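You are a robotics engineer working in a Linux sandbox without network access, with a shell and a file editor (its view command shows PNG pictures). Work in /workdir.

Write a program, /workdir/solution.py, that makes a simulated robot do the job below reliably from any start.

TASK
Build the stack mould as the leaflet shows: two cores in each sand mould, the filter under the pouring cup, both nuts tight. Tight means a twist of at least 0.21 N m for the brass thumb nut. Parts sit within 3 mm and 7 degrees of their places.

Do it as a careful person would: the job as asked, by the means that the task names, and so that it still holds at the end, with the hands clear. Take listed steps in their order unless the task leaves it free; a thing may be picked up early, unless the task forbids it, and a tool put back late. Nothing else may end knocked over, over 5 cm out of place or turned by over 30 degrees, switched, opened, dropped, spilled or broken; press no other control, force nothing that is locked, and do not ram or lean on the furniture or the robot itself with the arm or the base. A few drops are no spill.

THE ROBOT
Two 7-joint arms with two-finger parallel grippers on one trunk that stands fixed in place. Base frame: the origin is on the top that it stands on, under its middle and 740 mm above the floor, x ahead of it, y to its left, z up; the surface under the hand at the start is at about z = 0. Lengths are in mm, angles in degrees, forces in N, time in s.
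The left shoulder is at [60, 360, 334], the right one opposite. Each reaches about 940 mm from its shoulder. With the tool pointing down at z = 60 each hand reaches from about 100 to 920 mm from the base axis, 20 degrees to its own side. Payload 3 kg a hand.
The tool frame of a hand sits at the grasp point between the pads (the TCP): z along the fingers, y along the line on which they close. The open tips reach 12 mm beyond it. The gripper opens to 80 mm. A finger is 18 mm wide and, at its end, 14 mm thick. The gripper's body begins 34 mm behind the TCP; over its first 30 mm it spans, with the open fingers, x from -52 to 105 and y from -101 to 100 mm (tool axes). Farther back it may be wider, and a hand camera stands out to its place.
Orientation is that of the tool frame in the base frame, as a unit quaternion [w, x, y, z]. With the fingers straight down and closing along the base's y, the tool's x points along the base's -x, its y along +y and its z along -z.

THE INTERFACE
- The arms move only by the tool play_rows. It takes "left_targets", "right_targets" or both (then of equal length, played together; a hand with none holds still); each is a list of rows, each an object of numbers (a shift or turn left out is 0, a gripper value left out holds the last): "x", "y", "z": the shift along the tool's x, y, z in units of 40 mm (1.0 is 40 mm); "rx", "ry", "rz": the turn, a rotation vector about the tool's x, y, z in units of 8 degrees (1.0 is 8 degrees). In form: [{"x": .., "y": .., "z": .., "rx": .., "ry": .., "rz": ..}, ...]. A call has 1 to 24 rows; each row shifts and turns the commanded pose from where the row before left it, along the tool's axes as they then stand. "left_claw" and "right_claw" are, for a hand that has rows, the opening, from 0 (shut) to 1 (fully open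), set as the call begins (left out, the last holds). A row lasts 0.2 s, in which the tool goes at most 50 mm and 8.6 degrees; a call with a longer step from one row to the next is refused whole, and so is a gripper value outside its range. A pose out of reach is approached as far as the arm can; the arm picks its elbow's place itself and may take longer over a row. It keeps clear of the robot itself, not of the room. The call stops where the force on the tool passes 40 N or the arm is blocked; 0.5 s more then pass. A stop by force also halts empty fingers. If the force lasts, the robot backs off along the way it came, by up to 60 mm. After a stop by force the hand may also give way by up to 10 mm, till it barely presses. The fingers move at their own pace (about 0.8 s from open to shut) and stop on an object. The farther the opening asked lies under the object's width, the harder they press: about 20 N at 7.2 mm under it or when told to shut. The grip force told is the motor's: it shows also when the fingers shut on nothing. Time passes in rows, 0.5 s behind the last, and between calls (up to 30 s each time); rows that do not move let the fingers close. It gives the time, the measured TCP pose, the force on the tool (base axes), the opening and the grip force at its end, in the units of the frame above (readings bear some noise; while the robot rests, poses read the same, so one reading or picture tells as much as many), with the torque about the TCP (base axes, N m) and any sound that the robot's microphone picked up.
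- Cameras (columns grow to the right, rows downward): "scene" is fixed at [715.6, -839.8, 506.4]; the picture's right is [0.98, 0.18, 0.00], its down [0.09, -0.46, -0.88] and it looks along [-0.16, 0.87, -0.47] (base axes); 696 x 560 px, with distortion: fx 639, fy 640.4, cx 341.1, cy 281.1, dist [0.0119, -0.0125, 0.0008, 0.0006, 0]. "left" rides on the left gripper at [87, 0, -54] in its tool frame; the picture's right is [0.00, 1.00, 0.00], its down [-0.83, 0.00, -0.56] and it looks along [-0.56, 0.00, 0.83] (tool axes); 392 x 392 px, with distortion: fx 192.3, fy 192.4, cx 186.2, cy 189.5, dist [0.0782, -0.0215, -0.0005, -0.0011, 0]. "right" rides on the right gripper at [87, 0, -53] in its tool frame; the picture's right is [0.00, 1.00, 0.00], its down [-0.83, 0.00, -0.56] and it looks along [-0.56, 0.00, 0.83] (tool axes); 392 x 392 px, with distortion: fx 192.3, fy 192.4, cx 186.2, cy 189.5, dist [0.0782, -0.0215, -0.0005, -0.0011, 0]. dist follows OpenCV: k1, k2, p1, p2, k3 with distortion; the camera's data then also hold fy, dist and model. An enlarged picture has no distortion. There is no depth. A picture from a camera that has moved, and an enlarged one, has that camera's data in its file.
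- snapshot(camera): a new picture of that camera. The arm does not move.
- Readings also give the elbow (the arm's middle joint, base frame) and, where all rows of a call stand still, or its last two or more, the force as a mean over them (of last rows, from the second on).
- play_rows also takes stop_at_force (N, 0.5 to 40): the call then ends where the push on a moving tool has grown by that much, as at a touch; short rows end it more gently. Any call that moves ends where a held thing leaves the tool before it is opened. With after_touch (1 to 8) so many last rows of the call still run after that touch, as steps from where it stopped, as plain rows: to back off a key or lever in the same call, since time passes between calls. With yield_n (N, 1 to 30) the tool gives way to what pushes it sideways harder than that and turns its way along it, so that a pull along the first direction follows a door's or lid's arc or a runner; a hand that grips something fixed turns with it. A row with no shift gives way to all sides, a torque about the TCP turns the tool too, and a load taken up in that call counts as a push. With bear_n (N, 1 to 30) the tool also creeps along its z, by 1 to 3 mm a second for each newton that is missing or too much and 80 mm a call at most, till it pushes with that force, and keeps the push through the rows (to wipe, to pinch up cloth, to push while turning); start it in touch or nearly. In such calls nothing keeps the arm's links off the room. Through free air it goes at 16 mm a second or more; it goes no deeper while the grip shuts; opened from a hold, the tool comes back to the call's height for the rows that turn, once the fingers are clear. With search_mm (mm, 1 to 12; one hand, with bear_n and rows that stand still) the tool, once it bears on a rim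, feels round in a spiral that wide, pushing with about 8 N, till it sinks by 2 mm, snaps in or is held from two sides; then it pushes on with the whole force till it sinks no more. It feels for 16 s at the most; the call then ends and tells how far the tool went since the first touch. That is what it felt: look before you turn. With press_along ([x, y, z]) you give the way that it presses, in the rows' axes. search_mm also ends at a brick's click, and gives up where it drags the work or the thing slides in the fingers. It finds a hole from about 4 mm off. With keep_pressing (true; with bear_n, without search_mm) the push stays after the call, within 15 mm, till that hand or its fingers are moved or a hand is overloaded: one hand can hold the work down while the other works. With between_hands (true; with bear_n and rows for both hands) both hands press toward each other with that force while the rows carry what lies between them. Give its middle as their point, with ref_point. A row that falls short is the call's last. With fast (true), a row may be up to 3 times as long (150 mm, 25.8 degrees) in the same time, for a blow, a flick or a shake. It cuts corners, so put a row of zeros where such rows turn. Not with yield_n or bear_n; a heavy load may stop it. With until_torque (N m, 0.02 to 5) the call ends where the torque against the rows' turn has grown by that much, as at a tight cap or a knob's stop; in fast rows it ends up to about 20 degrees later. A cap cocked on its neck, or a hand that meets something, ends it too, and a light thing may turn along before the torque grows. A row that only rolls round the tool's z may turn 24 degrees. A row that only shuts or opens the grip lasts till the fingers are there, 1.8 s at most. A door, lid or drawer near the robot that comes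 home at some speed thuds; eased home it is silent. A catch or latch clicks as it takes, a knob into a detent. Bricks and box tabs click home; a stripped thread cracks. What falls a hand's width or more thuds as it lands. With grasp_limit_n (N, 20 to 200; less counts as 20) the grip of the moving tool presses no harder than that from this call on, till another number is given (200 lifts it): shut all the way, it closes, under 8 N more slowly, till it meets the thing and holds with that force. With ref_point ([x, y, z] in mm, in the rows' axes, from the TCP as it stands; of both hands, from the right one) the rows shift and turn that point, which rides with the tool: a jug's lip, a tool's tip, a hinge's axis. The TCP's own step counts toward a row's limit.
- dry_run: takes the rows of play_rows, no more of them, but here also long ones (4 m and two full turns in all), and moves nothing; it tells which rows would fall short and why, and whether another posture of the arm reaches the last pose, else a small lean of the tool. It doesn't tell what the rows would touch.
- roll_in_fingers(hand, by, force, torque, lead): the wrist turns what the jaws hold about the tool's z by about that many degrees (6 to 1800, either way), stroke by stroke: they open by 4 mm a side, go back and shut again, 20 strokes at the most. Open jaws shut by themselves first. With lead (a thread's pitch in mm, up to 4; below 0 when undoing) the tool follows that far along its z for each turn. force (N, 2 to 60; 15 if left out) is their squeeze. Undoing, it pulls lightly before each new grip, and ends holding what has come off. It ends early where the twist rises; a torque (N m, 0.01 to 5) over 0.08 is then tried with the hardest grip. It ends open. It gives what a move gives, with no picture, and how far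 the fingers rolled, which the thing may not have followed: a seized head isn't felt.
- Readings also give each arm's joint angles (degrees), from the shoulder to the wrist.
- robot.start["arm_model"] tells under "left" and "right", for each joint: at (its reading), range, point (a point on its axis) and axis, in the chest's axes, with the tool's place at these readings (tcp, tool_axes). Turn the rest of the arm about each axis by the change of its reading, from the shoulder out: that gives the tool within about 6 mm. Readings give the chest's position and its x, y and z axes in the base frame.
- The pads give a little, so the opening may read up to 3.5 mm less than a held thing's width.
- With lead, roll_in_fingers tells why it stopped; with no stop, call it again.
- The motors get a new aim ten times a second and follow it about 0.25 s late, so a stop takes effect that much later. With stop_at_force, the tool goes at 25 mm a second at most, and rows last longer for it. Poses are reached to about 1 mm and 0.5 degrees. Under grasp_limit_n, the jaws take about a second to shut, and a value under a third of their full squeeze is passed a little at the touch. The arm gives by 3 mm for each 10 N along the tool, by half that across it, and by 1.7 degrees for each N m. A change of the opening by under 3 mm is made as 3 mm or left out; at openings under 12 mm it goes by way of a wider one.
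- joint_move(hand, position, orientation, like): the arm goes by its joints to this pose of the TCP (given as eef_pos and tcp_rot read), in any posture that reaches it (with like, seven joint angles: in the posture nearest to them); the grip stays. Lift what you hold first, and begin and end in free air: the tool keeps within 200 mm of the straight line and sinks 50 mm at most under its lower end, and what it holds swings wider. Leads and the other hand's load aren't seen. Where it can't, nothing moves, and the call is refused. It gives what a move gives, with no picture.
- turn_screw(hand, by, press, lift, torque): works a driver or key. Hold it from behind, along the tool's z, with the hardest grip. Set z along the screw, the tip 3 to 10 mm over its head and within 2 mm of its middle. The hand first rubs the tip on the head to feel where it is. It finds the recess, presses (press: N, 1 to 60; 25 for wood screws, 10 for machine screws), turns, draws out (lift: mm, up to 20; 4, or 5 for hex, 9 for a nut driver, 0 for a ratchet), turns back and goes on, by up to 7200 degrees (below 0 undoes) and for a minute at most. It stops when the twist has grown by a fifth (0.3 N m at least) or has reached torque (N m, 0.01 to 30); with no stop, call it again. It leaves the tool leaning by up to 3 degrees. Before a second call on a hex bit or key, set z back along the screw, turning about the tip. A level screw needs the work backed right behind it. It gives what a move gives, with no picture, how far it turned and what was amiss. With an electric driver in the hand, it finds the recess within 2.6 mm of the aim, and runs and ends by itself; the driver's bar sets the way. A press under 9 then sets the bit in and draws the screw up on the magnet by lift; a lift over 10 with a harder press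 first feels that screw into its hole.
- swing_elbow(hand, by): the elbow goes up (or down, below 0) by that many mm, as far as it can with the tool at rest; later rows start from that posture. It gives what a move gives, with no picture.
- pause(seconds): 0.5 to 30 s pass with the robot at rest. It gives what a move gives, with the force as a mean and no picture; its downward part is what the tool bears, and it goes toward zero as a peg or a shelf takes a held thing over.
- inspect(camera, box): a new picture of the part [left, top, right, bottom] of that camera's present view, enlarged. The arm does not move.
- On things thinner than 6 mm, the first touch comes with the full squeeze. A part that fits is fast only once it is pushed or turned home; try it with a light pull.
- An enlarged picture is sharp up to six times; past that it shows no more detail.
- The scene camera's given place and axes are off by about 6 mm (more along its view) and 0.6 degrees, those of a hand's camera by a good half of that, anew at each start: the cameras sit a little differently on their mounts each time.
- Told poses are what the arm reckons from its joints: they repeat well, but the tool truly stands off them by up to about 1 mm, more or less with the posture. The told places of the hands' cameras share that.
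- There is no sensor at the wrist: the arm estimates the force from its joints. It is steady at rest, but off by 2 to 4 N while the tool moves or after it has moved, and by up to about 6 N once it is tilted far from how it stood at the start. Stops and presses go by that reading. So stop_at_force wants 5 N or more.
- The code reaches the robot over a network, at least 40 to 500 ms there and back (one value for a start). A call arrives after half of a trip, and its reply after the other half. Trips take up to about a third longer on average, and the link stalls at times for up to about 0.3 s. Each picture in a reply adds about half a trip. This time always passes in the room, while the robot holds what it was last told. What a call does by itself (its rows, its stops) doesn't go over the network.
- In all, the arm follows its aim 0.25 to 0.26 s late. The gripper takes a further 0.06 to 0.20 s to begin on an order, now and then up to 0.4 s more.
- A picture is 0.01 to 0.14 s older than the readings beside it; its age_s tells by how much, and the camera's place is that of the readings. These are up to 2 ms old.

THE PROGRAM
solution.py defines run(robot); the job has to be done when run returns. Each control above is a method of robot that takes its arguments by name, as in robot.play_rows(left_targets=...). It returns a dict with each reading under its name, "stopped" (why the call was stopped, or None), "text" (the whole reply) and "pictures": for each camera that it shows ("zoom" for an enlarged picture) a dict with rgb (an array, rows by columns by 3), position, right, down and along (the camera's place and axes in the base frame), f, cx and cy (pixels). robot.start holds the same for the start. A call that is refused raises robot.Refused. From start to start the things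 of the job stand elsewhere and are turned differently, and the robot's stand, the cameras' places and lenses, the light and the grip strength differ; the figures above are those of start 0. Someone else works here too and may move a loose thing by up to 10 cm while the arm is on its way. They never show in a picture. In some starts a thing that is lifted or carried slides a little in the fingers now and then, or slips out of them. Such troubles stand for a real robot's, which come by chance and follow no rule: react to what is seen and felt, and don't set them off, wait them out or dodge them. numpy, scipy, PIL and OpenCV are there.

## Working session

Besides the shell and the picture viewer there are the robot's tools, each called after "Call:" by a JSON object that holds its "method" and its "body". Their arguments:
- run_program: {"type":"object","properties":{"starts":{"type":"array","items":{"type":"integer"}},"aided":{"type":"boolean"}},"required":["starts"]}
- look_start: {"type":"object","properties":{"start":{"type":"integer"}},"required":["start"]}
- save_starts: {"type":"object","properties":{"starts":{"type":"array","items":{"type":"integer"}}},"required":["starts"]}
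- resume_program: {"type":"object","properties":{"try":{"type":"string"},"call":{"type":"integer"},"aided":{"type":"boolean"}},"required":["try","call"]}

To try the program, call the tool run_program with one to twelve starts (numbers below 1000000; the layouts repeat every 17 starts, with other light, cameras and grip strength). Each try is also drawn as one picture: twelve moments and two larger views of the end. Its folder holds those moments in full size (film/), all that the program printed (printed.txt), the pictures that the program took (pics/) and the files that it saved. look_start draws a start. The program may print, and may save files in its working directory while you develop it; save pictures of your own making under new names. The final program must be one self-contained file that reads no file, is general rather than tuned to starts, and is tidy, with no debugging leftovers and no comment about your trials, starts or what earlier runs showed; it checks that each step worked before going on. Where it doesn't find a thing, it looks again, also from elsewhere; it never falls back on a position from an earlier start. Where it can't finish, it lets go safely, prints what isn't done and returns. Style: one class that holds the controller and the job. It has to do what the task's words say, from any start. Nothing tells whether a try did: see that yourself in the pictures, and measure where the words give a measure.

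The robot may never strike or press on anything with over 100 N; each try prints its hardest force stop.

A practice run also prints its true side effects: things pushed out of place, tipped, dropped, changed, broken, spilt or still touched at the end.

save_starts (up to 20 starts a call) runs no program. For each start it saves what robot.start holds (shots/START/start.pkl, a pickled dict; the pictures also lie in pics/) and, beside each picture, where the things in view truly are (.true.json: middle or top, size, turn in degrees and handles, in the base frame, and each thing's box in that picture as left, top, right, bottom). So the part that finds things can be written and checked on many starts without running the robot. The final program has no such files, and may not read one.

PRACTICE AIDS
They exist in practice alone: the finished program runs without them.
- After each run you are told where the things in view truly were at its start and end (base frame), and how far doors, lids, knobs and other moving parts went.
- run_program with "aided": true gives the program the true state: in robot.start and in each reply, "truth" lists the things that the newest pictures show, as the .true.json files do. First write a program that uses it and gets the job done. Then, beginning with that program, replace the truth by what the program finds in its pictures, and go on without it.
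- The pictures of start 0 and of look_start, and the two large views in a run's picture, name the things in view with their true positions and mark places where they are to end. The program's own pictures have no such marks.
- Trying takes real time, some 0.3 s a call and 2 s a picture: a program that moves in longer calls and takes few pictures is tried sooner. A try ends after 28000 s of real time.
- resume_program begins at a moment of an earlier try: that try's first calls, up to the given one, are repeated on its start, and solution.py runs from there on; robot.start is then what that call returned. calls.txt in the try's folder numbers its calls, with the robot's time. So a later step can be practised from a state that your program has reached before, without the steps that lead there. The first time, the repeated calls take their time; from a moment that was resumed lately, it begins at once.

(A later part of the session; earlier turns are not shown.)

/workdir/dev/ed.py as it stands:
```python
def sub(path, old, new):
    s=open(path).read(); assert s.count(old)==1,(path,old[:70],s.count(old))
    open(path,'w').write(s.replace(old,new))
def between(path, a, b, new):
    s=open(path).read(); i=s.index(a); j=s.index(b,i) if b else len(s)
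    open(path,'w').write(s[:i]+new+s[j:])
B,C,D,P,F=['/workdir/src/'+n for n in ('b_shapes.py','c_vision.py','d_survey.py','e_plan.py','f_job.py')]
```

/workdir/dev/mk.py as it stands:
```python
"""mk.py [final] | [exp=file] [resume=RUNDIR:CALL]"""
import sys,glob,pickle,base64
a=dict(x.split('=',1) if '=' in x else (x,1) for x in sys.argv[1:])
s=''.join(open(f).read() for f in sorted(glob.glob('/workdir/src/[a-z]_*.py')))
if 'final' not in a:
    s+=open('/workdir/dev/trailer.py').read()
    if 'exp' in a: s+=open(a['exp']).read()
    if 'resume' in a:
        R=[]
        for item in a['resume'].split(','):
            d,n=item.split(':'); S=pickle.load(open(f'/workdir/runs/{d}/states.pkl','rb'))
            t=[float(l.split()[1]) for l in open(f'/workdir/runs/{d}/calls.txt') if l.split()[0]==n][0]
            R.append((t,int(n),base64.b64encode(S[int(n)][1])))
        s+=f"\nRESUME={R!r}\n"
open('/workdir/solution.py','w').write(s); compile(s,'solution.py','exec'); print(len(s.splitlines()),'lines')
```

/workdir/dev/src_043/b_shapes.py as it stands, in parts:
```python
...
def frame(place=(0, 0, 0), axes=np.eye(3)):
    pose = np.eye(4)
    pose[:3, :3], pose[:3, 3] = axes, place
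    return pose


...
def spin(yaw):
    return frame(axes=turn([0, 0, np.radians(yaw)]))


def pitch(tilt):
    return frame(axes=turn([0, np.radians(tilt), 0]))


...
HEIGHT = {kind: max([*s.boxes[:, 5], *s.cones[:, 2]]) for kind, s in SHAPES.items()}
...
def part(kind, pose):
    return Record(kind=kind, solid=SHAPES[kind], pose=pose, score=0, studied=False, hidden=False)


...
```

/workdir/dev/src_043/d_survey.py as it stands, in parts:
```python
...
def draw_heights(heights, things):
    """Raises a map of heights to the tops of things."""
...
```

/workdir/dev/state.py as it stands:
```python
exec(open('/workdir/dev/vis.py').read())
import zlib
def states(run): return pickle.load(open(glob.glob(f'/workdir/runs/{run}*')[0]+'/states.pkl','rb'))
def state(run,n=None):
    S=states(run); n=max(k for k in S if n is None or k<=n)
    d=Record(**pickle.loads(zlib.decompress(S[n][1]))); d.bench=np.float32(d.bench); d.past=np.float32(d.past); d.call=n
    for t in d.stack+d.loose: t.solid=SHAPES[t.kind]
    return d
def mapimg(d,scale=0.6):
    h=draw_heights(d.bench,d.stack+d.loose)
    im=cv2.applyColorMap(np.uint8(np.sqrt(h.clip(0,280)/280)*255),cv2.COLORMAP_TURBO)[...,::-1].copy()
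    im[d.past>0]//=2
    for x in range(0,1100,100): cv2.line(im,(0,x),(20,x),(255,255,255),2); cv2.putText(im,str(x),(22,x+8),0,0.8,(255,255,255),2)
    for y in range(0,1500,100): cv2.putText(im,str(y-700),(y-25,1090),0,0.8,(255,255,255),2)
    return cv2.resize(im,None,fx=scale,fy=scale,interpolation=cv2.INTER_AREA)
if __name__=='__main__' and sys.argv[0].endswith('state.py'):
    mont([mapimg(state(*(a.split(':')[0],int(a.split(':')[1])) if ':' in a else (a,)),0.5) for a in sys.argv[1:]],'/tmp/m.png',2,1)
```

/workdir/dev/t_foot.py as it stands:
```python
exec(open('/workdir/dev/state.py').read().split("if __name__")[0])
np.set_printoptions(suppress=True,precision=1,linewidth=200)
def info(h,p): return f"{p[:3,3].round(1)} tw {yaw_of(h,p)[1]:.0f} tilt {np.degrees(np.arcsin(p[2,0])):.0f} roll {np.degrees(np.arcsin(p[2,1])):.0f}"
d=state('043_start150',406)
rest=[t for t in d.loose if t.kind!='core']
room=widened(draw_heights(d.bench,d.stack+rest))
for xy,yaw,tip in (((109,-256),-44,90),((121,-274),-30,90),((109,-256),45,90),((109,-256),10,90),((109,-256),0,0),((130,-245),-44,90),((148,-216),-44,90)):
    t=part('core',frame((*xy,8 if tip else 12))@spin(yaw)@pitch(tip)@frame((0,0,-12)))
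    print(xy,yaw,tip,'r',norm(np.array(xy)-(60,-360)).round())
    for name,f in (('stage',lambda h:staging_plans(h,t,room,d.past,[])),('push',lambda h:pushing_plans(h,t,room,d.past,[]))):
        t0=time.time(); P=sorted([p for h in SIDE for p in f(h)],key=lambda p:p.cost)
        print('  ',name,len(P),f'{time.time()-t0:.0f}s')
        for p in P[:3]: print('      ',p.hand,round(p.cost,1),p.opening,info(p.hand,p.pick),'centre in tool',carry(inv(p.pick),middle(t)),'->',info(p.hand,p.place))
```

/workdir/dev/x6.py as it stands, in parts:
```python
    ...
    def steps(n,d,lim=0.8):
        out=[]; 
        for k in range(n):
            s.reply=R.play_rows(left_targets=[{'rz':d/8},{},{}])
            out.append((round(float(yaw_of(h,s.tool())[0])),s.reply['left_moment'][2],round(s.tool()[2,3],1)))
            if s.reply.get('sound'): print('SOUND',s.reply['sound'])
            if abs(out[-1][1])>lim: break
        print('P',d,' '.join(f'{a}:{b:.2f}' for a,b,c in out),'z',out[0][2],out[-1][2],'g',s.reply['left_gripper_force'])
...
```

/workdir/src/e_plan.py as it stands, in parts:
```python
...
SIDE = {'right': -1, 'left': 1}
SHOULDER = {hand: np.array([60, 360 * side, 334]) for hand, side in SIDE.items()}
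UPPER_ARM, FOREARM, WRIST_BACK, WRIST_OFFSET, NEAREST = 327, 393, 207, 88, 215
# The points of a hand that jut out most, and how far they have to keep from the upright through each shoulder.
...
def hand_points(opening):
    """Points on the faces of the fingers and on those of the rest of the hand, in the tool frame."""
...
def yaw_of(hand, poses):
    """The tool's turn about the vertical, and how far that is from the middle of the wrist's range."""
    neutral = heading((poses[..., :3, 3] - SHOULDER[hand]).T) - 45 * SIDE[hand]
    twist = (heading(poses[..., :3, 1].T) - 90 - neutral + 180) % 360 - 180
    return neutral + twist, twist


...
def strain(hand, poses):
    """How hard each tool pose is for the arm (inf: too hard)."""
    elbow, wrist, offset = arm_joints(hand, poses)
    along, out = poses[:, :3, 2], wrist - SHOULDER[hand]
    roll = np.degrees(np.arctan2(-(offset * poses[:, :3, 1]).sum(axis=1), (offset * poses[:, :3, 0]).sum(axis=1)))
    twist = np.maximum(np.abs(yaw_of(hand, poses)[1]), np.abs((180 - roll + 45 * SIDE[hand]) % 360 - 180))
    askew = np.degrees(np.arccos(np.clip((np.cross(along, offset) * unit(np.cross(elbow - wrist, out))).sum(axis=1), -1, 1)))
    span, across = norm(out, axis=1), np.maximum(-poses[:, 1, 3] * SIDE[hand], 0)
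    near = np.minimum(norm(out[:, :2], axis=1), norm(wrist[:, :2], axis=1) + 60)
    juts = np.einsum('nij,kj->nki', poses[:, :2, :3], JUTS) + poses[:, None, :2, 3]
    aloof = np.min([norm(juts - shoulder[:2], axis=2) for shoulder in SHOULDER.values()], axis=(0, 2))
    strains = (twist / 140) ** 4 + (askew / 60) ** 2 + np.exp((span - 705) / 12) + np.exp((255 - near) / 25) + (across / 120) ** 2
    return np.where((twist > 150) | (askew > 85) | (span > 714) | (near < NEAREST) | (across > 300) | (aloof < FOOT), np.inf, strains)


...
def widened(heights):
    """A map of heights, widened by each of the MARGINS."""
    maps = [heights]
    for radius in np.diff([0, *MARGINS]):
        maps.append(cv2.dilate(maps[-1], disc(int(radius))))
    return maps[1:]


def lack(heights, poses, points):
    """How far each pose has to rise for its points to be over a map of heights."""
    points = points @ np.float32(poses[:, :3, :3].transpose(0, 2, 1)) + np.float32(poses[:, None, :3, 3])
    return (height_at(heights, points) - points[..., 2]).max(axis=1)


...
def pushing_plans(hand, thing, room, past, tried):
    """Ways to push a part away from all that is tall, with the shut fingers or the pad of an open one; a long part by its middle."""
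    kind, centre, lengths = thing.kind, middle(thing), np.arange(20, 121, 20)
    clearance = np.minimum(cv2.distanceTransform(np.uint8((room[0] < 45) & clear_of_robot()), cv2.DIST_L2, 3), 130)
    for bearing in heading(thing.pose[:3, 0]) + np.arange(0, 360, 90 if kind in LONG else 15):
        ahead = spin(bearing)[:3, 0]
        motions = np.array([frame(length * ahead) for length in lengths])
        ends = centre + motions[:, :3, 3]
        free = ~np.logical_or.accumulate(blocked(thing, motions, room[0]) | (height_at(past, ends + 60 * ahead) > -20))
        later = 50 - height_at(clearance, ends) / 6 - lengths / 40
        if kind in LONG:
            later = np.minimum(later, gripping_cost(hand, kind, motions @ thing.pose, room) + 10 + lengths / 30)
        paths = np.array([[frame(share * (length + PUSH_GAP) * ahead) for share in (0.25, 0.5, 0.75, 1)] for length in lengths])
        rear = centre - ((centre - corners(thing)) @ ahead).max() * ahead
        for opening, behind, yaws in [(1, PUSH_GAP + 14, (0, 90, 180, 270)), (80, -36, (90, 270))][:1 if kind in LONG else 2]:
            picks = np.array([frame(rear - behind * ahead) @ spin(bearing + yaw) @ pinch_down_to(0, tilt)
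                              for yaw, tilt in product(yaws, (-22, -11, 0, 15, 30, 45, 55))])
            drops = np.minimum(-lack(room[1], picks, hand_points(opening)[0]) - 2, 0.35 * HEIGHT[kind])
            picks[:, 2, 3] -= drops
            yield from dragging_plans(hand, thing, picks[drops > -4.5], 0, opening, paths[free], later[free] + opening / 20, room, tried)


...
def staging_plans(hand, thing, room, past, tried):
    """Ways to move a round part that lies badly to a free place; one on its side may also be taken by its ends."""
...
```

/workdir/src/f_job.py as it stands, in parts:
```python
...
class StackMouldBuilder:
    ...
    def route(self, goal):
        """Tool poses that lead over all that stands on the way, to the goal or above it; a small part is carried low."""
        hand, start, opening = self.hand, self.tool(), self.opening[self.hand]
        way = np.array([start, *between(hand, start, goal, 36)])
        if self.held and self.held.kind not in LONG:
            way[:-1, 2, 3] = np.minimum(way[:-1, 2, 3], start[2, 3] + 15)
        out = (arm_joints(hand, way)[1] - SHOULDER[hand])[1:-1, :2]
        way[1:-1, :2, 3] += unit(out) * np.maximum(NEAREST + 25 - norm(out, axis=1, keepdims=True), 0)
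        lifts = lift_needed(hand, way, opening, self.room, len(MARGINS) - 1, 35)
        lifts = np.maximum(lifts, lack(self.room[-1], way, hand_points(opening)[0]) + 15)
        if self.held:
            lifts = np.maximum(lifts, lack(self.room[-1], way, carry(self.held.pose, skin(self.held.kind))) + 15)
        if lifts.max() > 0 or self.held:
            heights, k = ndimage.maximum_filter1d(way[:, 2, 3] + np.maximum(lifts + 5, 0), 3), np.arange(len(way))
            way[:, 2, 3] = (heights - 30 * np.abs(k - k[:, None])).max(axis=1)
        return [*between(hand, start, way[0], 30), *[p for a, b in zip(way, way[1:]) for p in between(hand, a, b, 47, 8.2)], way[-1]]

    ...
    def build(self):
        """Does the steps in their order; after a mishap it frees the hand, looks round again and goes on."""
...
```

```bash
cd /workdir && cat > /tmp/e.py <<'EOF'
exec(open('dev/ed.py').read())
sub(P,'''                              for yaw, tilt in product(yaws, (-22, -11, 0, 15, 30, 45, 55))])
            drops = np.minimum(-lack(room[1], picks, hand_points(opening)[0]) - 2, 0.35 * HEIGHT[kind])
''','''                              for yaw, tilt in product(yaws, (-22, -11, 0, 15, 30, 45, 50))])
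            fingers, body = hand_points(opening)
            drops = np.minimum(np.minimum(-lack(room[1], picks, fingers) - 2, -lack(room[2], picks, body) - 3.2), 0.35 * HEIGHT[kind])
''')
sub(P,"(near < NEAREST)","(near < NEAREST)")
sub(P,"327, 393, 207, 88, 215","327, 393, 207, 88, 195")
sub(F,"np.maximum(NEAREST + 25 - norm","np.maximum(NEAREST + 45 - norm")
EOF
python /tmp/e.py && python dev/mk.py && python dev/t_foot.py
```

```text
1876 lines
(109, -256) -44 90 r 115.0
   stage 0 1s
   push 11 1s
       right 60.1 80 [ 106.5 -233.5   22.8] tw -99 tilt 50 roll 0 centre in tool [ -8.9 -22.4  12.5] -> [  76.2 -127.7   22.8] tw -115 tilt 50 roll 0
       left 61.0 80 [ 106.5 -233.5   22.8] tw 147 tilt 50 roll 0 centre in tool [ -8.9 -22.4  12.5] -> [  76.2 -127.7   22.8] tw 149 tilt 50 roll 0
       right 61.0 80 [ 100.6 -234.5   22.8] tw -86 tilt 50 roll 0 centre in tool [ -8.9 -22.7  12.5] -> [  54.2 -157.4   22.8] tw -106 tilt 50 roll 0
(121, -274) -30 90 r 105.0
   stage 0 1s
   push 3 1s
       right 60.0 80 [ 118.8 -250.9   22.8] tw -92 tilt 50 roll 0 centre in tool [ -8.9 -22.9  12.5] -> [  85.1 -125.3   22.8] tw -114 tilt 50 roll 0
       left 60.2 80 [ 118.8 -250.9   22.8] tw 145 tilt 50 roll 0 centre in tool [ -8.9 -22.9  12.5] -> [  85.1 -125.3   22.8] tw 147 tilt 50 roll 0
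       right 72.4 80 [ 143.4 -270.2   22.8] tw -2 tilt 50 roll 0 centre in tool [-8.9 22.4 12.5] -> [ 173.4 -270.2   22.8] tw 7 tilt 50 roll 0
(109, -256) 45 90 r 115.0
   stage 0 1s
   push 9 1s
       right 60.0 80 [ 106.5 -232.    22.8] tw -100 tilt 50 roll 0 centre in tool [ -8.9 -23.8  12.5] -> [  78.1 -125.7   22.8] tw -116 tilt 50 roll 0
       left 60.5 80 [ 106.5 -232.    22.8] tw 146 tilt 50 roll 0 centre in tool [ -8.9 -23.8  12.5] -> [  78.1 -125.7   22.8] tw 148 tilt 50 roll 0
       right 60.8 80 [  99.5 -232.    22.8] tw -88 tilt 50 roll 0 centre in tool [ -8.9 -25.6  12.5] -> [  54.5 -154.    22.8] tw -107 tilt 50 roll 0
(109, -256) 10 90 r 115.0
   stage 0 1s
   push 5 1s
       right 60.5 80 [ 101.7 -231.2   22.8] tw -92 tilt 50 roll 0 centre in tool [ -8.9 -25.6  12.5] -> [  63.6 -149.7   22.8] tw -109 tilt 50 roll 0
       right 64.2 80 [  96.6 -235.3   22.8] tw -79 tilt 50 roll 0 centre in tool [ -8.9 -23.8  12.5] -> [  51.6 -181.7   22.8] tw -98 tilt 50 roll 0
       right 66.9 80 [ 132.  -254.2   22.8] tw -16 tilt 50 roll 0 centre in tool [-8.9 22.7 12.5] -> [ 161.9 -256.8   22.8] tw -5 tilt 50 roll 0
(109, -256) 0 0 r 115.0
   stage 0 1s
   push 7 1s
       right 59.3 80 [ 105.4 -228.    22.8] tw -101 tilt 50 roll 0 centre in tool [ -5.8 -28.    9.9] -> [  77.  -121.7   22.8] tw -116 tilt 50 roll 0
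       left 60.5 80 [ 105.4 -228.    22.8] tw 146 tilt 50 roll 0 centre in tool [ -5.8 -28.    9.9] -> [  77.  -121.7   22.8] tw 148 tilt 50 roll 0
       right 60.5 80 [  98.3 -229.8   22.8] tw -89 tilt 50 roll 0 centre in tool [ -5.8 -28.    9.9] -> [  53.3 -151.9   22.8] tw -107 tilt 50 roll 0
(130, -245) -44 90 r 135.0
   stage 2 1s
       left 25.6 36.0 [ 131.4 -243.5   15.8] tw -6 tilt -24 roll 0 centre in tool [1.3 0.  8. ] -> [452.  178.7  16. ] tw -20 tilt -0 roll 0
       left 27.8 36.0 [ 134.6 -240.3   15.8] tw -6 tilt -24 roll 0 centre in tool [-2.8  0.   9.8] -> [452.  182.8  17.8] tw -21 tilt -0 roll 0
   push 76 2s
       right 44.0 1 [  99.3 -223.6   22.8] tw -58 tilt 50 roll 0 centre in tool [ -8.9 -37.3  12.5] -> [ 213.  -286.6   22.8] tw -10 tilt 50 roll 0
       right 47.2 1 [  99.1 -223.8   16.8] tw -58 tilt 45 roll 0 centre in tool [ -3.8 -37.3   8.8] -> [ 212.8 -286.9   16.8] tw -10 tilt 45 roll 0
       right 47.6 1 [  94.4 -232.2   22.8] tw -44 tilt 50 roll 0 centre in tool [ -8.9 -37.6  12.5] -> [ 181.7 -254.    22.8] tw -10 tilt 50 roll 0
(148, -216) -44 90 r 169.0
   stage 6 1s
       left 20.9 36.0 [ 147.6 -216.4   14.1] tw -8 tilt 6 roll 0 centre in tool [-0.1  0.   6.1] -> [452.  180.1  14.1] tw -20 tilt -0 roll 0
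       right 21.2 36.0 [ 150.3 -213.6   16.1] tw -57 tilt 42 roll -0 centre in tool [-3.   0.   8.3] -> [ 452.  -143.    26.3] tw 16 tilt 0 roll -0
       right 23.0 36.0 [ 147.7 -216.3   16.1] tw -58 tilt 42 roll -0 centre in tool [-5.7 -0.   5.8] -> [ 452.  -145.7   23.8] tw 16 tilt 0 roll -0
   push 213 4s
       right 41.4 1 [ 124.8 -188.2   22.8] tw -68 tilt 50 roll 0 centre in tool [ -8.9 -36.   12.5] -> [ 218.3 -278.5   22.8] tw -26 tilt 50 roll 0
       right 41.9 1 [ 124.6 -188.4   16.8] tw -68 tilt 45 roll 0 centre in tool [ -3.8 -36.    8.8] -> [ 218.1 -278.8   16.8] tw -26 tilt 45 roll 0
       right 44.4 1 [ 182.3 -231.    22.1] tw -31 tilt 45 roll 0 centre in tool [-7.5 37.3 12.5] -> [ 103.6 -187.3   22.1] tw -60 tilt 45 roll 0
```

```bash
cd /workdir && cat > /tmp/t.py <<'EOF'
exec(open('/workdir/dev/state.py').read().split("if __name__")[0])
np.set_printoptions(suppress=True,precision=1,linewidth=200)
def info(h,p): return f"{p[:3,3].round(1)} tw {yaw_of(h,p)[1]:.0f} tilt {np.degrees(np.arcsin(p[2,0])):.0f} roll {np.degrees(np.arcsin(p[2,1])):.0f}"
d=state('043_start150',406)
rest=[t for t in d.loose if t.kind!='core']
room=widened(draw_heights(d.bench,d.stack+rest))
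for xy in ((82,-150),(60,-178),(90,-148),(98,-215),(104,-235)):
  for yaw in (15,60,105,150):
    t=part('core',frame((*xy,8))@spin(yaw)@pitch(90)@frame((0,0,-12)))
    P=sorted([p for h in SIDE for p in staging_plans(h,t,room,d.past,[])],key=lambda p:p.cost)
    print(xy,yaw,len(P),*[f"{p.hand} {p.cost:.1f} w{p.width} {info(p.hand,p.pick)}" for p in P[:1]])
EOF
python /tmp/t.py
```

```text
(82, -150) 15 54 right 10.2 w16 [  89.1 -148.1   17.7] tw -112 tilt 42 roll 0
(82, -150) 60 29 right 11.9 w16 [  85.6 -144.6   18.3] tw 112 tilt -30 roll -6
(82, -150) 105 6 right 22.6 w24.0 [  85.2 -149.1   16.1] tw -113 tilt 42 roll 0
(82, -150) 150 11 left 25.0 w16 [  78.2 -147.8   21.1] tw 103 tilt 42 roll 0
(60, -178) 15 12 right 15.1 w16 [  67.1 -176.1   16.1] tw -118 tilt 42 roll 0
(60, -178) 60 34 right 12.7 w16 [  63.4 -172.1   16.2] tw -74 tilt 34 roll 0
(60, -178) 105 16 right 16.9 w16 [  57.2 -167.5   15.8] tw -31 tilt 30 roll 0
(60, -178) 150 8 right 22.8 w24.0 [  61.5 -175.5   16.2] tw -75 tilt 36 roll 0
(90, -148) 15 40 right 12.7 w16 [  93.5 -147.1   21.1] tw -111 tilt 42 roll 0
(90, -148) 60 25 right 14.1 w16 [  91.1 -146.1   20.8] tw 113 tilt -30 roll 0
(90, -148) 105 4 right 23.7 w24.0 [  92.8 -147.2   18. ] tw -111 tilt 36 roll 0
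(90, -148) 150 3 right 24.0 w24.0 [  89.1 -149.6   20.3] tw -67 tilt 30 roll 0
(98, -215) 15 10 left 13.4 w16 [ 104.8 -213.2   16.2] tw 146 tilt 38 roll 0
(98, -215) 60 14 right 10.3 w16 [ 101.7 -208.6   16.1] tw -60 tilt 42 roll 0
(98, -215) 105 15 right 12.1 w16 [  96.1 -207.9   16.1] tw -17 tilt 42 roll 0
(98, -215) 150 3 right 23.1 w24.0 [  99.7 -212.1   16.1] tw -60 tilt 42 roll 0
(104, -235) 15 3 left 14.5 w16 [ 111.1 -233.1   16.1] tw 145 tilt 42 roll 0
(104, -235) 60 2 left 21.2 w16 [ 107.5 -229.9   18.5] tw 10 tilt -26 roll -6
(104, -235) 105 7 right 11.0 w16 [ 102.  -227.7   16. ] tw -12 tilt 46 roll 0
(104, -235) 150 0
```

```bash
cd /workdir && cat > dev/x48.py <<'EOF'
def experiment(s):
    s.steps=s.steps[:1]
    s.build()
EOF
python dev/mk.py exp=dev/x48.py resume=043_start150:406 && grep -n "STEP\|Trying" runs/043_start150/printed.txt | tail -32 | head -16
```

```text
1881 lines
480:STEP 12 core 37 call 470 t 710 real 1518
507:Trying again: no core is found that can be gripped
541:STEP 12 core 37 call 535 t 779 real 1684
566:Trying again: no core is found that can be gripped
614:STEP 12 core 37 call 628 t 896 real 1887
637:Trying again: no core is found that can be gripped
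671:STEP 12 core 37 call 689 t 955 real 2007
696:Trying again: no core is found that can be gripped
731:STEP 12 core 37 call 753 t 1023 real 2138
756:Trying again: no core is found that can be gripped
790:STEP 12 core 37 call 816 t 1084 real 2256
816:Trying again: no core is found that can be gripped
850:STEP 12 core 37 call 880 t 1147 real 2379
878:Trying again: no core is found that can be gripped
924:STEP 12 core 37 call 969 t 1257 real 2564
948:Trying again: no core is found that can be gripped
```

Call:
{"method": "resume_program", "body": {"try": "043_start150", "call": 406, "aided": true}}

```text
start 150: the program ran to its end; ended at 1853 s after 1050 calls; force stops 0; side effects: none; picture: runs/048_start150/film.png
truly, at the start (base frame, mm): mould stack base middle [506.0, 23.0, 97.0], turned -71.0 degrees; sand mould middle [203.0, -172.0, 24.0], turned 135.0 degrees; white core middle [205.0, -253.0, 12.0], turned -145.0 degrees; white core middle [329.0, -210.0, 22.0], turned 86.0 degrees; sand mould middle [265.0, -110.0, 24.0], turned 135.0 degrees; white core middle [148.0, -216.0, 8.0], turned -45.0 degrees; white core middle [281.0, -257.0, 22.0], turned 82.0 degrees; sand mould middle [327.0, -47.0, 24.0], turned 135.0 degrees; white core middle [459.0, -196.0, 22.0], turned -44.0 degrees; white core middle [415.0, -217.0, 22.0], turned 45.0 degrees; sand mould middle [590.0, 231.0, 24.0], turned 135.0 degrees; white core middle [442.0, -250.0, 12.0], turned -155.0 degrees; white core middle [359.0, -334.0, 12.0], turned -21.0 degrees; brown cover mould middle [652.0, 294.0, 22.0], turned 135.0 degrees; foam filter middle [659.0, 99.0, 19.0], turned 153.0 degrees; blue clamp plate middle [713.0, 356.0, 24.0], turned 135.0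 degrees
truly, at the end (base frame, mm): mould stack base middle [506.0, 23.0, 97.0], turned -71.0 degrees; sand mould middle [506.0, 22.0, 115.0], turned 109.0 degrees; white core middle [519.0, -13.0, 127.0], turned -96.0 degrees; sand mould middle [507.0, 23.0, 87.0], turned 109.0 degrees; white core middle [109.0, -256.0, 8.0], turned -44.0 degrees; sand mould middle [505.0, 23.0, 31.0], turned 109.0 degrees; sand mould middle [506.0, 22.0, 59.0], turned 109.0 degrees; brown cover mould middle [652.0, 294.0, 22.0], turned 135.0 degrees; foam filter middle [659.0, 99.0, 19.0], turned 153.0 degrees; blue clamp plate middle [713.0, 356.0, 24.0], turned 135.0 degrees; spacer collar middle [822.0, 209.0, 16.0], turned 68.0 degrees; spacer collar middle [816.0, 279.0, 16.0], turned 45.0 degrees; pouring cup middle [783.0, 131.0, 36.0], turned 130.0 degrees; brass thumb nut middle [715.0, 176.0, 18.0], turned 80.0 degrees; brass thumb nut middle [862.0, 256.0, 18.0], turned 99.0 degrees; stack mould leaflet middle [338.0, 378.0, 133.0], turned 40.0 degrees
                                                                                                                                                                                                                                                                                                                                                                                                                                                                                                                                                                                                                                                                                                                                                                                                                                                                                                                                                                                                                                                                                                                                                                                                                                                                                                                                                                              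                                                                                                                                                                                                                                                                                                                                                                                                                                                                                                                                                                                                                                                                                                                                                                                                                                                                                                                                                                                                                                                                                                                                                                             END t 1852.8 real 2456 left 1 surveys 19
```

```bash
cd /workdir && cut -c1-260 runs/048_start150/printed.txt | grep -v "^     [a-z]* \[" | head -130
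```

```text
STEP 21 core 37 call 406 t 647 real 842
      #407 t654 l n17 [400.1 471.5 329. ] e[ 0.1  1.5 -1. ] r0.3 F[-0. -0.  0.] M[ 0.   -0.25  0.19] w80.0 g0.1 q[  2 -36 -19 152 -12  63  -8] sag7  
      dry_run right hand would fall short: row 1, 2, 3, 4, 5 (row 1: the arm would meet the robot's body; short by 83.0 mm and 10.0 degrees; another posture of the arm reaches the last pose)
      dry_run right hand would fall short: row 1, 2, 3, 4, 5 (row 1: the arm would meet the robot's body; short by 73.0 mm and 10.0 degrees; another posture of the arm reaches the last pose)
      dry_run right hand would fall short: row 1, 2, 3 (row 1: the arm would meet the robot's body; short by 95.0 mm and 21.0 degrees; another posture of the arm reaches the last pose)
      dry_run right hand would fall short: row 1, 2, 3, 4, 5 (row 1: the arm would meet the robot's body; short by 65.0 mm and 10.0 degrees; another posture of the arm reaches the last pose)
      dry_run right hand would fall short: row 1, 2, 3, 4, 5 (row 1: the arm would meet the robot's body; short by 82.0 mm and 9.0 degrees; another posture of the arm reaches the last pose)
      dry_run right hand would fall short: row 1, 2, 3, 4, 5 (row 1: the arm would meet the robot's body; short by 73.0 mm and 9.0 degrees; another posture of the arm reaches the last pose)
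      dry_run right hand would fall short: row 4, 5 (row 4: the arm would meet the robot's body; short by 25.0 mm and 0.0 degrees; no clear posture reaches the last pose from here)
      #415 t657 r n3 [ 400.4 -470.2  329.6] e[ 0.4 -0.2 -0.4] r0.5 F[ 1. -1. -1.] M[0.13 0.12 0.08] w79.6 g0.0 q[ -2 -35 -14 151 -10  63  -9] sag4  
      dry_run left hand would fall short: row 1, 2, 3 (row 1: the arm would meet the robot's body; short by 20.0 mm and 1.0 degrees; another posture of the arm reaches the last pose)
      dry_run left hand would fall short: row 1, 2, 3, 4, 5 (row 1: the arm would meet the robot's body; short by 11.0 mm and 1.0 degrees; no clear posture reaches the last pose from here)
      #418 t658 l n3 [399.7 471.1 330.1] e[-0.3  1.1  0.1] r0.1 F[ 0. -1.  1.] M[ 0.03 -0.12  0.05] w80.0 g0.0 q[  2 -36 -18 152 -12  64  -8] sag6  
      dry_run right hand would fall short: row 1, 2, 3, 4, 5 (row 1: the arm would meet the robot's body; short by 85.0 mm and 10.0 degrees; no clear posture reaches the last pose from here)
      #420 t660 r n3 [ 399.5 -470.   329.5] e[-0.5  0.  -0.5] r0.5 F[ 1. -1. -1.] M[0.12 0.09 0.09] w79.6 g0.1 q[ -2 -35 -14 152 -10  63  -9] sag4  
      dry_run left hand would fall short: row 1, 2, 3 (row 1: the arm would meet the robot's body; short by 20.0 mm and 1.0 degrees; another posture of the arm reaches the last pose)
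      dry_run left hand would fall short: row 4, 5 (row 4: the arm would meet the robot's body; short by 26.0 mm and 0.0 degrees; no clear posture reaches the last pose from here)
   !plan: no core is found that can be gripped
Trying again: no core is found that can be gripped
      #423 t661 l n1 [399.8 471.1 330.1] e[0. 0. 0.] r0.0 F[ 0. -1.  0.] M[ 0.01 -0.12  0.04] w80.0 g0.1 q[  2 -36 -18 152 -12  64  -8] sag6  
      #424 t662 l n1 [399.8 471.1 330.1] e[0. 0. 0.] r0.0 F[ 0. -0.  1.] M[ 0.02 -0.12  0.04] w80.0 g0.0 q[  2 -36 -18 152 -12  64  -8] sag6  
      #425 t665 l n9 [483.5 270.1 440.2] e[-0.8 -0.6 -0.1] r0.3 F[ 0. -0.  0.] M[ 0.14 -0.02  0.11] w80.0 g0.0 q[ 13 -11  -3 112   3  97  10] sag0  
      #432 t669 l n8 [693.5 230.4 440.3] e[-0.8 -0.3 -0. ] r0.2 F[ 0. -0.  0.] M[-0.01  0.05 -0.07] w80.0 g0.0 q[ 12  38  -2  45   5 116  11] sag1  
      #439 t674 l n13 [399.6 470.2 329.6] e[-0.4  0.2 -0.4] r0.4 F[ 0. -2.  1.] M[ 0.28 -0.09  0.09] w80.0 g0.1 q[  0 -36 -17 151 -11  64  -9] sag6  
      #440 t677 r n9 [ 294.1 -290.5  440.7] e[-0.4 -0.3  0.1] r0.3 F[ 0. -0.  1.] M[ 0.09 -0.03  0.15] w79.6 g0.0 q[  7 -45   4 140   6 104  10] sag0  
      #447 t682 r n11 [ 603.5 -229.3  439.5] e[-1.   0.9 -1.1] r0.2 F[ 0. -0. -0.] M[0.11 0.02 0.13] w79.6 g0.0 q[  6  13   6  84   3 102  13] sag0  
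      #457 t697 r n18 [ 203.9 -172.5   54.8] e[-0.9  0.1  0.7] r0.2 F[ 0. -2.  1.] M[ 0.16 -0.04  0.01] w79.6 g0.2 q[ 22  15  21 155   7  56   9] sag1  
      #459 t700 r n8 [ 206.3 -336.6   55.1] e[-0.7 -0.3  1. ] r0.2 F[ 0. -3.  2.] M[ 0.19 -0.09 -0.08] w79.6 g0.2 q[  0   6   1 169  11  49   2] sag0  
      #461 t702 r n7 [ 234.9 -246.7   53.9] e[-0.6 -0.1 -0.2] r0.2 F[-0. -2.  1.] M[-0.02  0.06  0.05] w79.6 g0.1 q[ 16  12  14 158  -2  55   4] sag1  
   study v26 True core [ 110.4 -257.4   19.8] yaw -17.9 lean 52.2 s0.70 -> core [ 109.2 -256.2    8.9] yaw -43.1 lean 89.2 s0.64 | true [109.0, -256.0, 8.0] -44.0 90
  SURVEY missing [] t 702.3
STEP 21 core 37 call 462 t 702 real 927
      dry_run right hand would fall short: row 1, 2, 3, 4 (row 1: the arm would meet the robot's body; short by 32.0 mm and 3.0 degrees; another posture of the arm reaches the last pose)
      dry_run right hand would fall short: row 1, 2, 3, 4 (row 1: the arm would meet the robot's body; short by 24.0 mm and 1.0 degrees; another posture of the arm reaches the last pose)
      #465 t711 r n13 [ 401.  -471.3  329.5] e[ 1.  -1.3 -0.5] r0.2 F[-0. -0.  0.] M[ 0.04 -0.09 -0.02] w79.6 g0.0 q[ -8 -34  -9 152  -6  62 -13] sag2  
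      dry_run left hand would fall short: row 1, 2, 3 (row 1: the arm would meet the robot's body; short by 20.0 mm and 1.0 degrees; another posture of the arm reaches the last pose)
      dry_run left hand would fall short: row 1, 2, 3 (row 1: the arm would meet the robot's body; short by 20.0 mm and 1.0 degrees; another posture of the arm reaches the last pose)
      #468 t712 l n3 [400.  470.  329.5] e[ 0.   0.  -0.5] r0.3 F[-0. -2.  1.] M[ 0.25 -0.12  0.03] w80.0 g0.2 q[  0 -36 -17 152 -11  63  -9] sag5  
      dry_run right hand would fall short: row 1, 2, 3, 4, 5 (row 1: the arm would meet the robot's body; short by 71.0 mm and 11.0 degrees; another posture of the arm reaches the last pose)
      dry_run right hand would fall short: row 1, 2, 3, 4, 5 (row 1: the arm would meet the robot's body; short by 78.0 mm and 9.0 degrees; another posture of the arm reaches the last pose)
      dry_run right hand would fall short: row 4, 5 (row 4: the arm would meet the robot's body; short by 28.0 mm and 0.0 degrees; no clear posture reaches the last pose from here)
      dry_run right hand would fall short: row 2, 3, 4, 5, 6 (row 2: joint 2, 4 at its end (1 is at the shoulder); short by 138.0 mm and 40.0 degrees; no clear posture reaches the last pose from here)
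      #473 t714 r n3 [ 400.4 -470.4  329.5] e[ 0.4 -0.4 -0.5] r0.2 F[-0. -0.  0.] M[ 0.   -0.06  0.07] w79.6 g0.1 q[ -8 -34  -9 152  -6  63 -13] sag2  
      dry_run left hand would fall short: row 1, 2, 3, 4, 5 (row 1: the arm would meet the robot's body; short by 11.0 mm and 1.0 degrees; no clear posture reaches the last pose from here)
      #475 t716 l n3 [400.1 469.6 330.6] e[ 0.1 -0.4  0.6] r0.5 F[-1. -1.  0.] M[ 0.09 -0.08 -0.08] w80.0 g0.1 q[  0 -36 -17 151 -11  64  -8] sag5  
      dry_run right hand would fall short: row 1, 2, 3, 4, 5 (row 1: the arm would meet the robot's body; short by 88.0 mm and 10.0 degrees; no clear posture reaches the last pose from here)
      #477 t718 r n3 [ 400.4 -470.5  329.6] e[ 0.4 -0.5 -0.4] r0.2 F[-0. -0.  1.] M[-0.01 -0.06  0.08] w79.6 g0.0 q[ -8 -34  -9 152  -6  63 -13] sag2  
      dry_run left hand would fall short: row 4, 5 (row 4: the arm would meet the robot's body; short by 25.0 mm and 0.0 degrees; no clear posture reaches the last pose from here)
   !plan: no core is found that can be gripped
Trying again: no core is found that can be gripped
      #479 t719 l n1 [400.2 469.6 330.6] e[0. 0. 0.] r0.0 F[-1. -1.  0.] M[ 0.09 -0.09 -0.08] w80.0 g0.0 q[  0 -36 -17 151 -11  64  -8] sag5  
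      #480 t720 l n1 [400.2 469.6 330.6] e[0. 0. 0.] r0.0 F[-0. -0.  0.] M[ 0.07 -0.07 -0.08] w80.0 g0.0 q[  0 -36 -17 151 -11  64  -8] sag5  
      #481 t722 l n7 [484.4 378.1 439.7] e[ 0.1 -0.  -0.6] r0.0 F[-1. -0.  0.] M[ 0.16 -0.3  -0.01] w80.0 g0.0 q[  8 -12  -9 113  -2  98  -1] sag1  
      #488 t726 l n8 [694.2 338.5 440.7] e[-0.1  0.4  0.4] r0.0 F[-2. -1.  1.] M[ 0.21 -0.02 -0.2 ] w80.0 g0.1 q[  6  33  -7  52   4 114   0] sag1  
      #495 t731 l n12 [399.8 469.7 330.2] e[-0.2 -0.3  0.2] r0.2 F[ 0. -1.  1.] M[ 0.41 -0.12  0.08] w80.0 g0.0 q[ -1 -36 -16 152 -10  63  -9] sag5  
      #496 t734 r n12 [ 293.6 -183.5  441.3] e[-0.9 -0.7  0.7] r0.4 F[ 1. -2. -0.] M[0.14 0.03 0.05] w79.6 g0.1 q[  8 -39  16 135  17 101  19] sag7  
      #503 t739 r n11 [ 604.8 -123.7  440.4] e[ 0.3 -0.9 -0.2] r0.4 F[-0. -2.  1.] M[ 0.05 -0.02  0.05] w79.6 g0.0 q[  6  21  19  74   1 104  25] sag1  
      #513 t763 r n18 [ 203.6 -168.4   54. ] e[-1.1  1.7  0.2] r0.1 F[-0. -2.  2.] M[ 0.14 -0.06  0.01] w79.6 g0.0 q[ 16  16  28 154   5  55  12] sag3  
      #514 t764 r n2 [ 204.6 -169.5   54.1] e[-0.1  0.6  0.3] r0.1 F[-0. -2.  2.] M[ 0.11 -0.07  0.02] w79.6 g0.1 q[ 15  16  27 154   5  55  11] sag3  
      #516 t767 r n7 [ 206.1 -332.4   53.4] e[-0.9  1.3 -0.4] r0.3 F[-0. -1.  1.] M[ 0.02 -0.17  0.16] w79.6 g0.0 q[ -6   7   8 169  11  49   2] sag1  
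      #518 t769 r n8 [ 235.3 -244.2   53.6] e[-0.1 -0.1 -0.2] r0.2 F[ 0. -1.  2.] M[-0.02 -0.14  0.07] w79.6 g0.1 q[ 10  13  20 158  -4  55   6] sag1  
   study v53 True core [ 110.4 -255.1   19.5] yaw -8.5 lean 38.7 s0.75 -> core [ 110.  -256.     9.9] yaw -43.0 lean 89.0 s0.61 | true [109.0, -256.0, 8.0] -44.0 90
  SURVEY missing [] t 769.3
STEP 21 core 37 call 519 t 769 real 1032
      dry_run right hand would fall short: row 1, 2, 3, 4 (row 1: the arm would meet the robot's body; short by 30.0 mm and 3.0 degrees; another posture of the arm reaches the last pose)
      dry_run right hand would fall short: row 1, 2, 3, 4 (row 1: the arm would meet the robot's body; short by 22.0 mm and 1.0 degrees; another posture of the arm reaches the last pose)
      #522 t779 r n13 [ 399.7 -471.2  330.3] e[-0.3 -1.2  0.3] r0.4 F[ 0.  0. -0.] M[-0.02 -0.11  0.04] w79.6 g0.1 q[-14 -34  -4 152  -2  63 -16] sag0  
      dry_run left hand would fall short: row 1, 2, 3 (row 1: the arm would meet the robot's body; short by 20.0 mm and 1.0 degrees; another posture of the arm reaches the last pose)
      dry_run left hand would fall short: row 1, 2, 3 (row 1: the arm would meet the robot's body; short by 20.0 mm and 1.0 degrees; another posture of the arm reaches the last pose)
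      #525 t781 l n3 [399.8 469.5 330. ] e[-0.2 -0.5  0. ] r0.2 F[-0. -1.  1.] M[ 0.08 -0.03  0.03] w80.0 g0.0 q[ -1 -36 -16 152 -10  63  -9] sag5  
      dry_run right hand would fall short: row 1, 2, 3, 4, 5 (row 1: the arm would meet the robot's body; short by 65.0 mm and 10.0 degrees; another posture of the arm reaches the last pose)
      dry_run right hand would fall short: row 1, 2, 3 (row 1: the arm would meet the robot's body; short by 93.0 mm and 20.0 degrees; another posture of the arm reaches the last pose)
      dry_run right hand would fall short: row 1, 2, 3, 4, 5 (row 1: the arm would meet the robot's body; short by 83.0 mm and 9.0 degrees; another posture of the arm reaches the last pose)
      dry_run right hand would fall short: row 1, 2, 3, 4, 5 (row 1: the arm would meet the robot's body; short by 74.0 mm and 9.0 degrees; another posture of the arm reaches the last pose)
      dry_run right hand would fall short: row 4, 5 (row 4: the arm would meet the robot's body; short by 26.0 mm and 0.0 degrees; no clear posture reaches the last pose from here)
      dry_run right hand would fall short: row 2, 3, 4, 5, 6 (row 2: joint 2, 4 at its end (1 is at the shoulder); short by 138.0 mm and 40.0 degrees; no clear posture reaches the last pose from here)
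      #532 t783 r n3 [ 399.6 -471.   330.2] e[-0.4 -1.   0.2] r0.4 F[ 0.  0. -0.] M[-0.01 -0.1   0.05] w79.6 g0.1 q[-14 -34  -4 152  -2  63 -16] sag0  
      dry_run left hand would fall short: row 1, 2, 3, 4, 5 (row 1: the arm would meet the robot's body; short by 11.0 mm and 1.0 degrees; no clear posture reaches the last pose from here)
      #534 t785 l n3 [400.3 470.9 330.4] e[0.3 0.9 0.4] r0.2 F[ 0. -1.  1.] M[ 0.06 -0.04 -0.06] w80.0 g0.0 q[ -1 -35 -16 151 -10  63  -9] sag5  
      dry_run right hand would fall short: row 1, 2, 3, 4, 5 (row 1: the arm would meet the robot's body; short by 85.0 mm and 10.0 degrees; no clear posture reaches the last pose from here)
   !plan: no core is found that can be gripped
Trying again: no core is found that can be gripped
      #536 t786 r n1 [ 399.6 -471.   330.2] e[0.  0.  0.1] r0.0 F[ 0.  0. -0.] M[ 0.01 -0.1   0.03] w79.6 g0.1 q[-14 -34  -4 152  -2  63 -16] sag0  
      #537 t787 r n1 [ 399.6 -471.   330.2] e[0. 0. 0.] r0.0 F[ 0.  0. -0.] M[-0.04 -0.11  0.05] w79.6 g0.2 q[-14 -34  -4 152  -2  63 -16] sag0  
      #538 t790 r n12 [ 234.9 -240.3  438.8] e[-0.5  0.6 -1.8] r0.5 F[ 0. -2. -1.] M[0.14 0.03 0.02] w79.6 g0.0 q[  0 -55  16 144  16 109  10] sag13  
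      #545 t795 r n12 [ 545.9 -180.8  439.4] e[ 0.5  0.1 -1.2] r0.2 F[ 0. -2.  2.] M[ 0.08 -0.06  0.06] w79.6 g0.0 q[-5  5 24 95  4 99 19] sag1  
      #552 t800 r n12 [ 398.6 -469.6  329.4] e[-1.4  0.4 -0.6] r0.4 F[ 0. -0. -1.] M[ 0.05 -0.09  0.06] w79.6 g0.0 q[-19 -34   1 152   1  63 -18] sag-0  
      #553 t802 l n8 [424.5 319.7 440.7] e[-0.7 -0.3  0.4] r0.4 F[-0. -0.  0.] M[ 0.12 -0.22 -0.13] w80.0 g0.0 q[  8 -22  -2 123   1  98   6] sag-0  
      #560 t806 l n8 [634.5 280.1 440. ] e[-0.7  0.1 -0.3] r0.3 F[ 0. -0.  1.] M[0.12 0.   0.22] w80.0 g0.1 q[  8  18  -1  77   3 104   7] sag0  
      #567 t822 l n11 [399.5 469.7 330.6] e[-0.5 -0.3  0.6] r0.2 F[-0.  0.  1.] M[-0.06 -0.16 -0.04] w80.0 g0.1 q[ -4 -35 -13 152  -8  63 -11] sag3  
      #571 t826 r n15 [ 202.9 -170.6   54.8] e[-0.7  0.6  0.2] r0.3 F[ 0. -2.  2.] M[0.07 0.01 0.07] w79.6 g0.1 q[ 11  16  31 155   3  56  13] sag4  
      #573 t829 r n8 [ 205.1 -335.3   55.1] e[-0.9 -0.4  0.5] r0.5 F[-2. -2.  1.] M[ 0.11 -0.29 -0.04] w79.6 g0.0 q[-11   6  12 169  10  49   3] sag1  
      #575 t832 r n8 [ 234.4 -244.6   54.4] e[ 0.2  0.6 -0.2] r0.1 F[-0. -1.  2.] M[ 0.07 -0.11  0.12] w79.6 g0.0 q[  3  13  27 158  -6  55   7] sag2  
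   study v80 True core [ 109.3 -256.3   20.2] yaw -46.9 lean 93.8 s0.70 -> core [ 109.5 -256.3    8.8] yaw -44.6 lean 89.8 s0.64 | true [109.0, -256.0, 8.0] -44.0 90
      #577 t839 r n13 [ 399.2 -470.7  330.5] e[-0.8 -0.7  0.5] r0.2 F[-0.  0.  0.] M[-0.03 -0.12  0.03] w79.6 g0.1 q[-18 -34   0 152   0  62 -18] sag-0  
      #581 t844 l n18 [795.1 186.8 103.4] e[-0.   0.1  0.1] r0.2 F[-1.  0.  1.] M[-0.08 -0.25 -0.11] w80.0 g0.0 q[14 58 -1 62  0 66 -3] sag1  
      #582 t845 l n3 [795.2 187.   88.4] e[0.1 0.3 0.2] r0.2 F[-0.  0.  2.] M[ 0.03 -0.21  0.23] w80.0 g0.0 q[14 59 -1 62  0 64 -3] sag1  
      #584 t850 l n17 [836.6 226.6  88.7] e[-0.1  0.4  0.5] r0.1 F[-1.  0.  1.] M[ 0.09 -0.05  0.07] w80.0 g0.1 q[   1   62   16   59  -21   58 -117] sag5  
      #586 t852 l n8 [814.  128.7  88.4] e[ 0.1 -0.4  0.2] r0.3 F[-0. -0.  1.] M[-0.02  0.11  0.19] w80.0 g0.1 q[   3   63   23   61  -27   56 -148] sag11  
   study v83 True collar [821.3 209.   15.9] yaw 0.0 lean 0.0 s0.51 -> collar [822.  208.4  16.4] yaw -0.0 lean 0.0 s0.64 
      #591 t857 l n5 [774.6  59.2 108.6] e[-0.2 -0.6  0.3] r0.2 F[-0.  1.  1.] M[-0.22 -0.06  0.08] w80.0 g0.1 q[   7   58   25   68  -28   55 -147] sag13  
      #593 t859 l n7 [717.7 185.6 108.2] e[-0.1  0.3 -0.1] r0.2 F[-0.  0.  2.] M[-0.15 -0.08  0.  ] w80.0 g0.1 q[  -1   40   18   98  -23   43 -113] sag6  
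      #595 t862 l n7 [683.8 117.1 143.1] e[-0.2  0.   0.5] r0.4 F[-0.  1.  2.] M[ 0.    0.16 -0.1 ] w80.0 g0.0 q[  -5   36   29  102  -27   44 -144] sag12  
   study v86 True cup [782.3 130.6  36. ] yaw 0.0 lean 0.0 s0.72 -> cup [783.3 130.   37.2] yaw 0.1 lean 0.2 s0.58 
  SURVEY missing [] t 861.6
STEP 21 core 37 call 596 t 862 real 1174
      #598 t872 l n25 [400.  469.4 329.5] e[ 0.  -0.6 -0.5] r0.3 F[ 1. -0.  1.] M[0.18 0.01 0.09] w80.0 g0.2 q[-30 -35  12 152   7  63 -24] sag3  
      dry_run right hand would fall short: row 1, 2, 3, 4, 5 (row 1: the arm would meet the robot's body; short by 81.0 mm and 10.0 degrees; another posture of the arm reaches the last pose)
      #600 t873 r n3 [ 399.3 -470.6  330.3] e[-0.7 -0.6  0.3] r0.3 F[-0.  0.  0.] M[ 0.02 -0.13  0.06] w79.6 g0.0 q[-18 -34   0 152   0  62 -18] sag-0  
      dry_run left hand would fall short: row 1, 2, 3 (row 1: the arm would meet the robot's body; short by 22.0 mm and 1.0 degrees; another posture of the arm reaches the last pose)
      #602 t874 l n3 [400.  470.4 329.7] e[ 0.   0.4 -0.3] r0.3 F[ 0. -0.  1.] M[ 0.16 -0.03  0.09] w80.0 g0.0 q[-31 -35  12 152   7  63 -24] sag2  
      dry_run right hand would fall short: row 1, 2, 3, 4, 5 (row 1: the arm would meet the robot's body; short by 68.0 mm and 8.0 degrees; another posture of the arm reaches the last pose)
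      dry_run right hand would fall short: row 1, 2, 3, 4, 5 (row 1: the arm would meet the robot's body; short by 58.0 mm and 9.0 degrees; another posture of the arm reaches the last pose)
      dry_run right hand would fall short: row 1, 2, 3, 4, 5 (row 1: the arm would meet the robot's body; short by 68.0 mm and 8.0 degrees; another posture of the arm reaches the last pose)
      dry_run right hand would fall short: row 2, 3, 4, 5, 6 (row 2: the arm would meet the robot's body; short by 82.0 mm and 24.0 degrees; no clear posture reaches the last pose from here; it does with the tool turned by [-5.0, 19.0, -23.0] degrees about the
      dry_run right hand would fall short: row 4, 5 (row 4: the arm would meet the robot's body; short by 25.0 mm and 0.0 degrees; no clear posture reaches the last pose from here)
      #608 t877 r n3 [ 400.5 -469.6  330.1] e[0.5 0.4 0.1] r0.5 F[-0. -0.  0.] M[ 0.08 -0.17  0.11] w79.6 g0.0 q[-18 -34   0 152   0  62 -18] sag0  
      dry_run left hand would fall short: row 1, 2, 3, 4, 5 (row 1: the arm would meet the robot's body; short by 12.0 mm and 1.0 degrees; no clear posture reaches the last pose from here)
      dry_run left hand would fall short: row 4, 5 (row 4: the arm would meet the robot's body; short by 30.0 mm and 0.0 degrees; no clear posture reaches the last pose from here)
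      dry_run left hand would fall short: row 2, 3, 4, 5, 6 (row 2: the arm would meet the other arm; short by 75.0 mm and 14.0 degrees; no clear posture reaches the last pose from here; it does with the tool turned by [-12.0, -7.0, 6.0] degrees about the base
      #612 t879 l n3 [400.  470.3 329.7] e[ 0.   0.3 -0.3] r0.3 F[ 0. -0.  1.] M[ 0.15 -0.03  0.09] w80.0 g0.0 q[-31 -35  12 152   7  63 -24] sag2  
      dry_run right hand would fall short: row 1, 2, 3, 4, 5 (row 1: the arm would meet the robot's body; short by 87.0 mm and 10.0 degrees; no clear posture reaches the last pose from here)
   !plan: no core is found that can be gripped
Trying again: no core is found that can be gripped
      #614 t880 r n1 [ 400.5 -469.6  330. ] e[0. 0. 0.] r0.0 F[-0. -0.  0.] M[ 0.08 -0.18  0.09] w79.6 g0.1 q[-18 -34   0 152   0  62 -18] sag0  
      #615 t881 r n1 [ 400.5 -469.6  330. ] e[0. 0. 0.] r0.0 F[-0.  0.  0.] M[ 0.05 -0.2   0.1 ] w79.6 g0.0 q[-18 -34   0 152   0  62 -18] sag0  
      #616 t883 r n10 [ 293.5 -262.8  440.8] e[-1.  -0.2  0.2] r0.3 F[ 0. -1. -0.] M[ 0.12 -0.02  0.04] w79.6 g0.0 q[ -8 -46  18 139  14 105   3] sag11  
      #623 t888 r n11 [ 604.7 -202.6  440.3] e[ 0.2 -0.  -0.3] r0.2 F[ 0. -1. -0.] M[0.11 0.03 0.05] w79.6 g0.1 q[ -8  16  26  81  -1 102  19] sag3  
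      #630 t893 r n12 [ 399.8 -469.4  330.4] e[-0.2  0.6  0.4] r0.3 F[-1.  1. -1.] M[-0.16 -0.12  0.1 ] w79.6 g0.1 q[-24 -34   6 152   4  62 -21] sag1  
      #631 t896 l n9 [484.2 297.8 439.7] e[-0.1 -0.5 -0.6] r0.3 F[-0.  1.  1.] M[-0.03 -0.07 -0.18] w80.0 g0.0 q[-26 -13  29 113   7  98   2] sag2  
```

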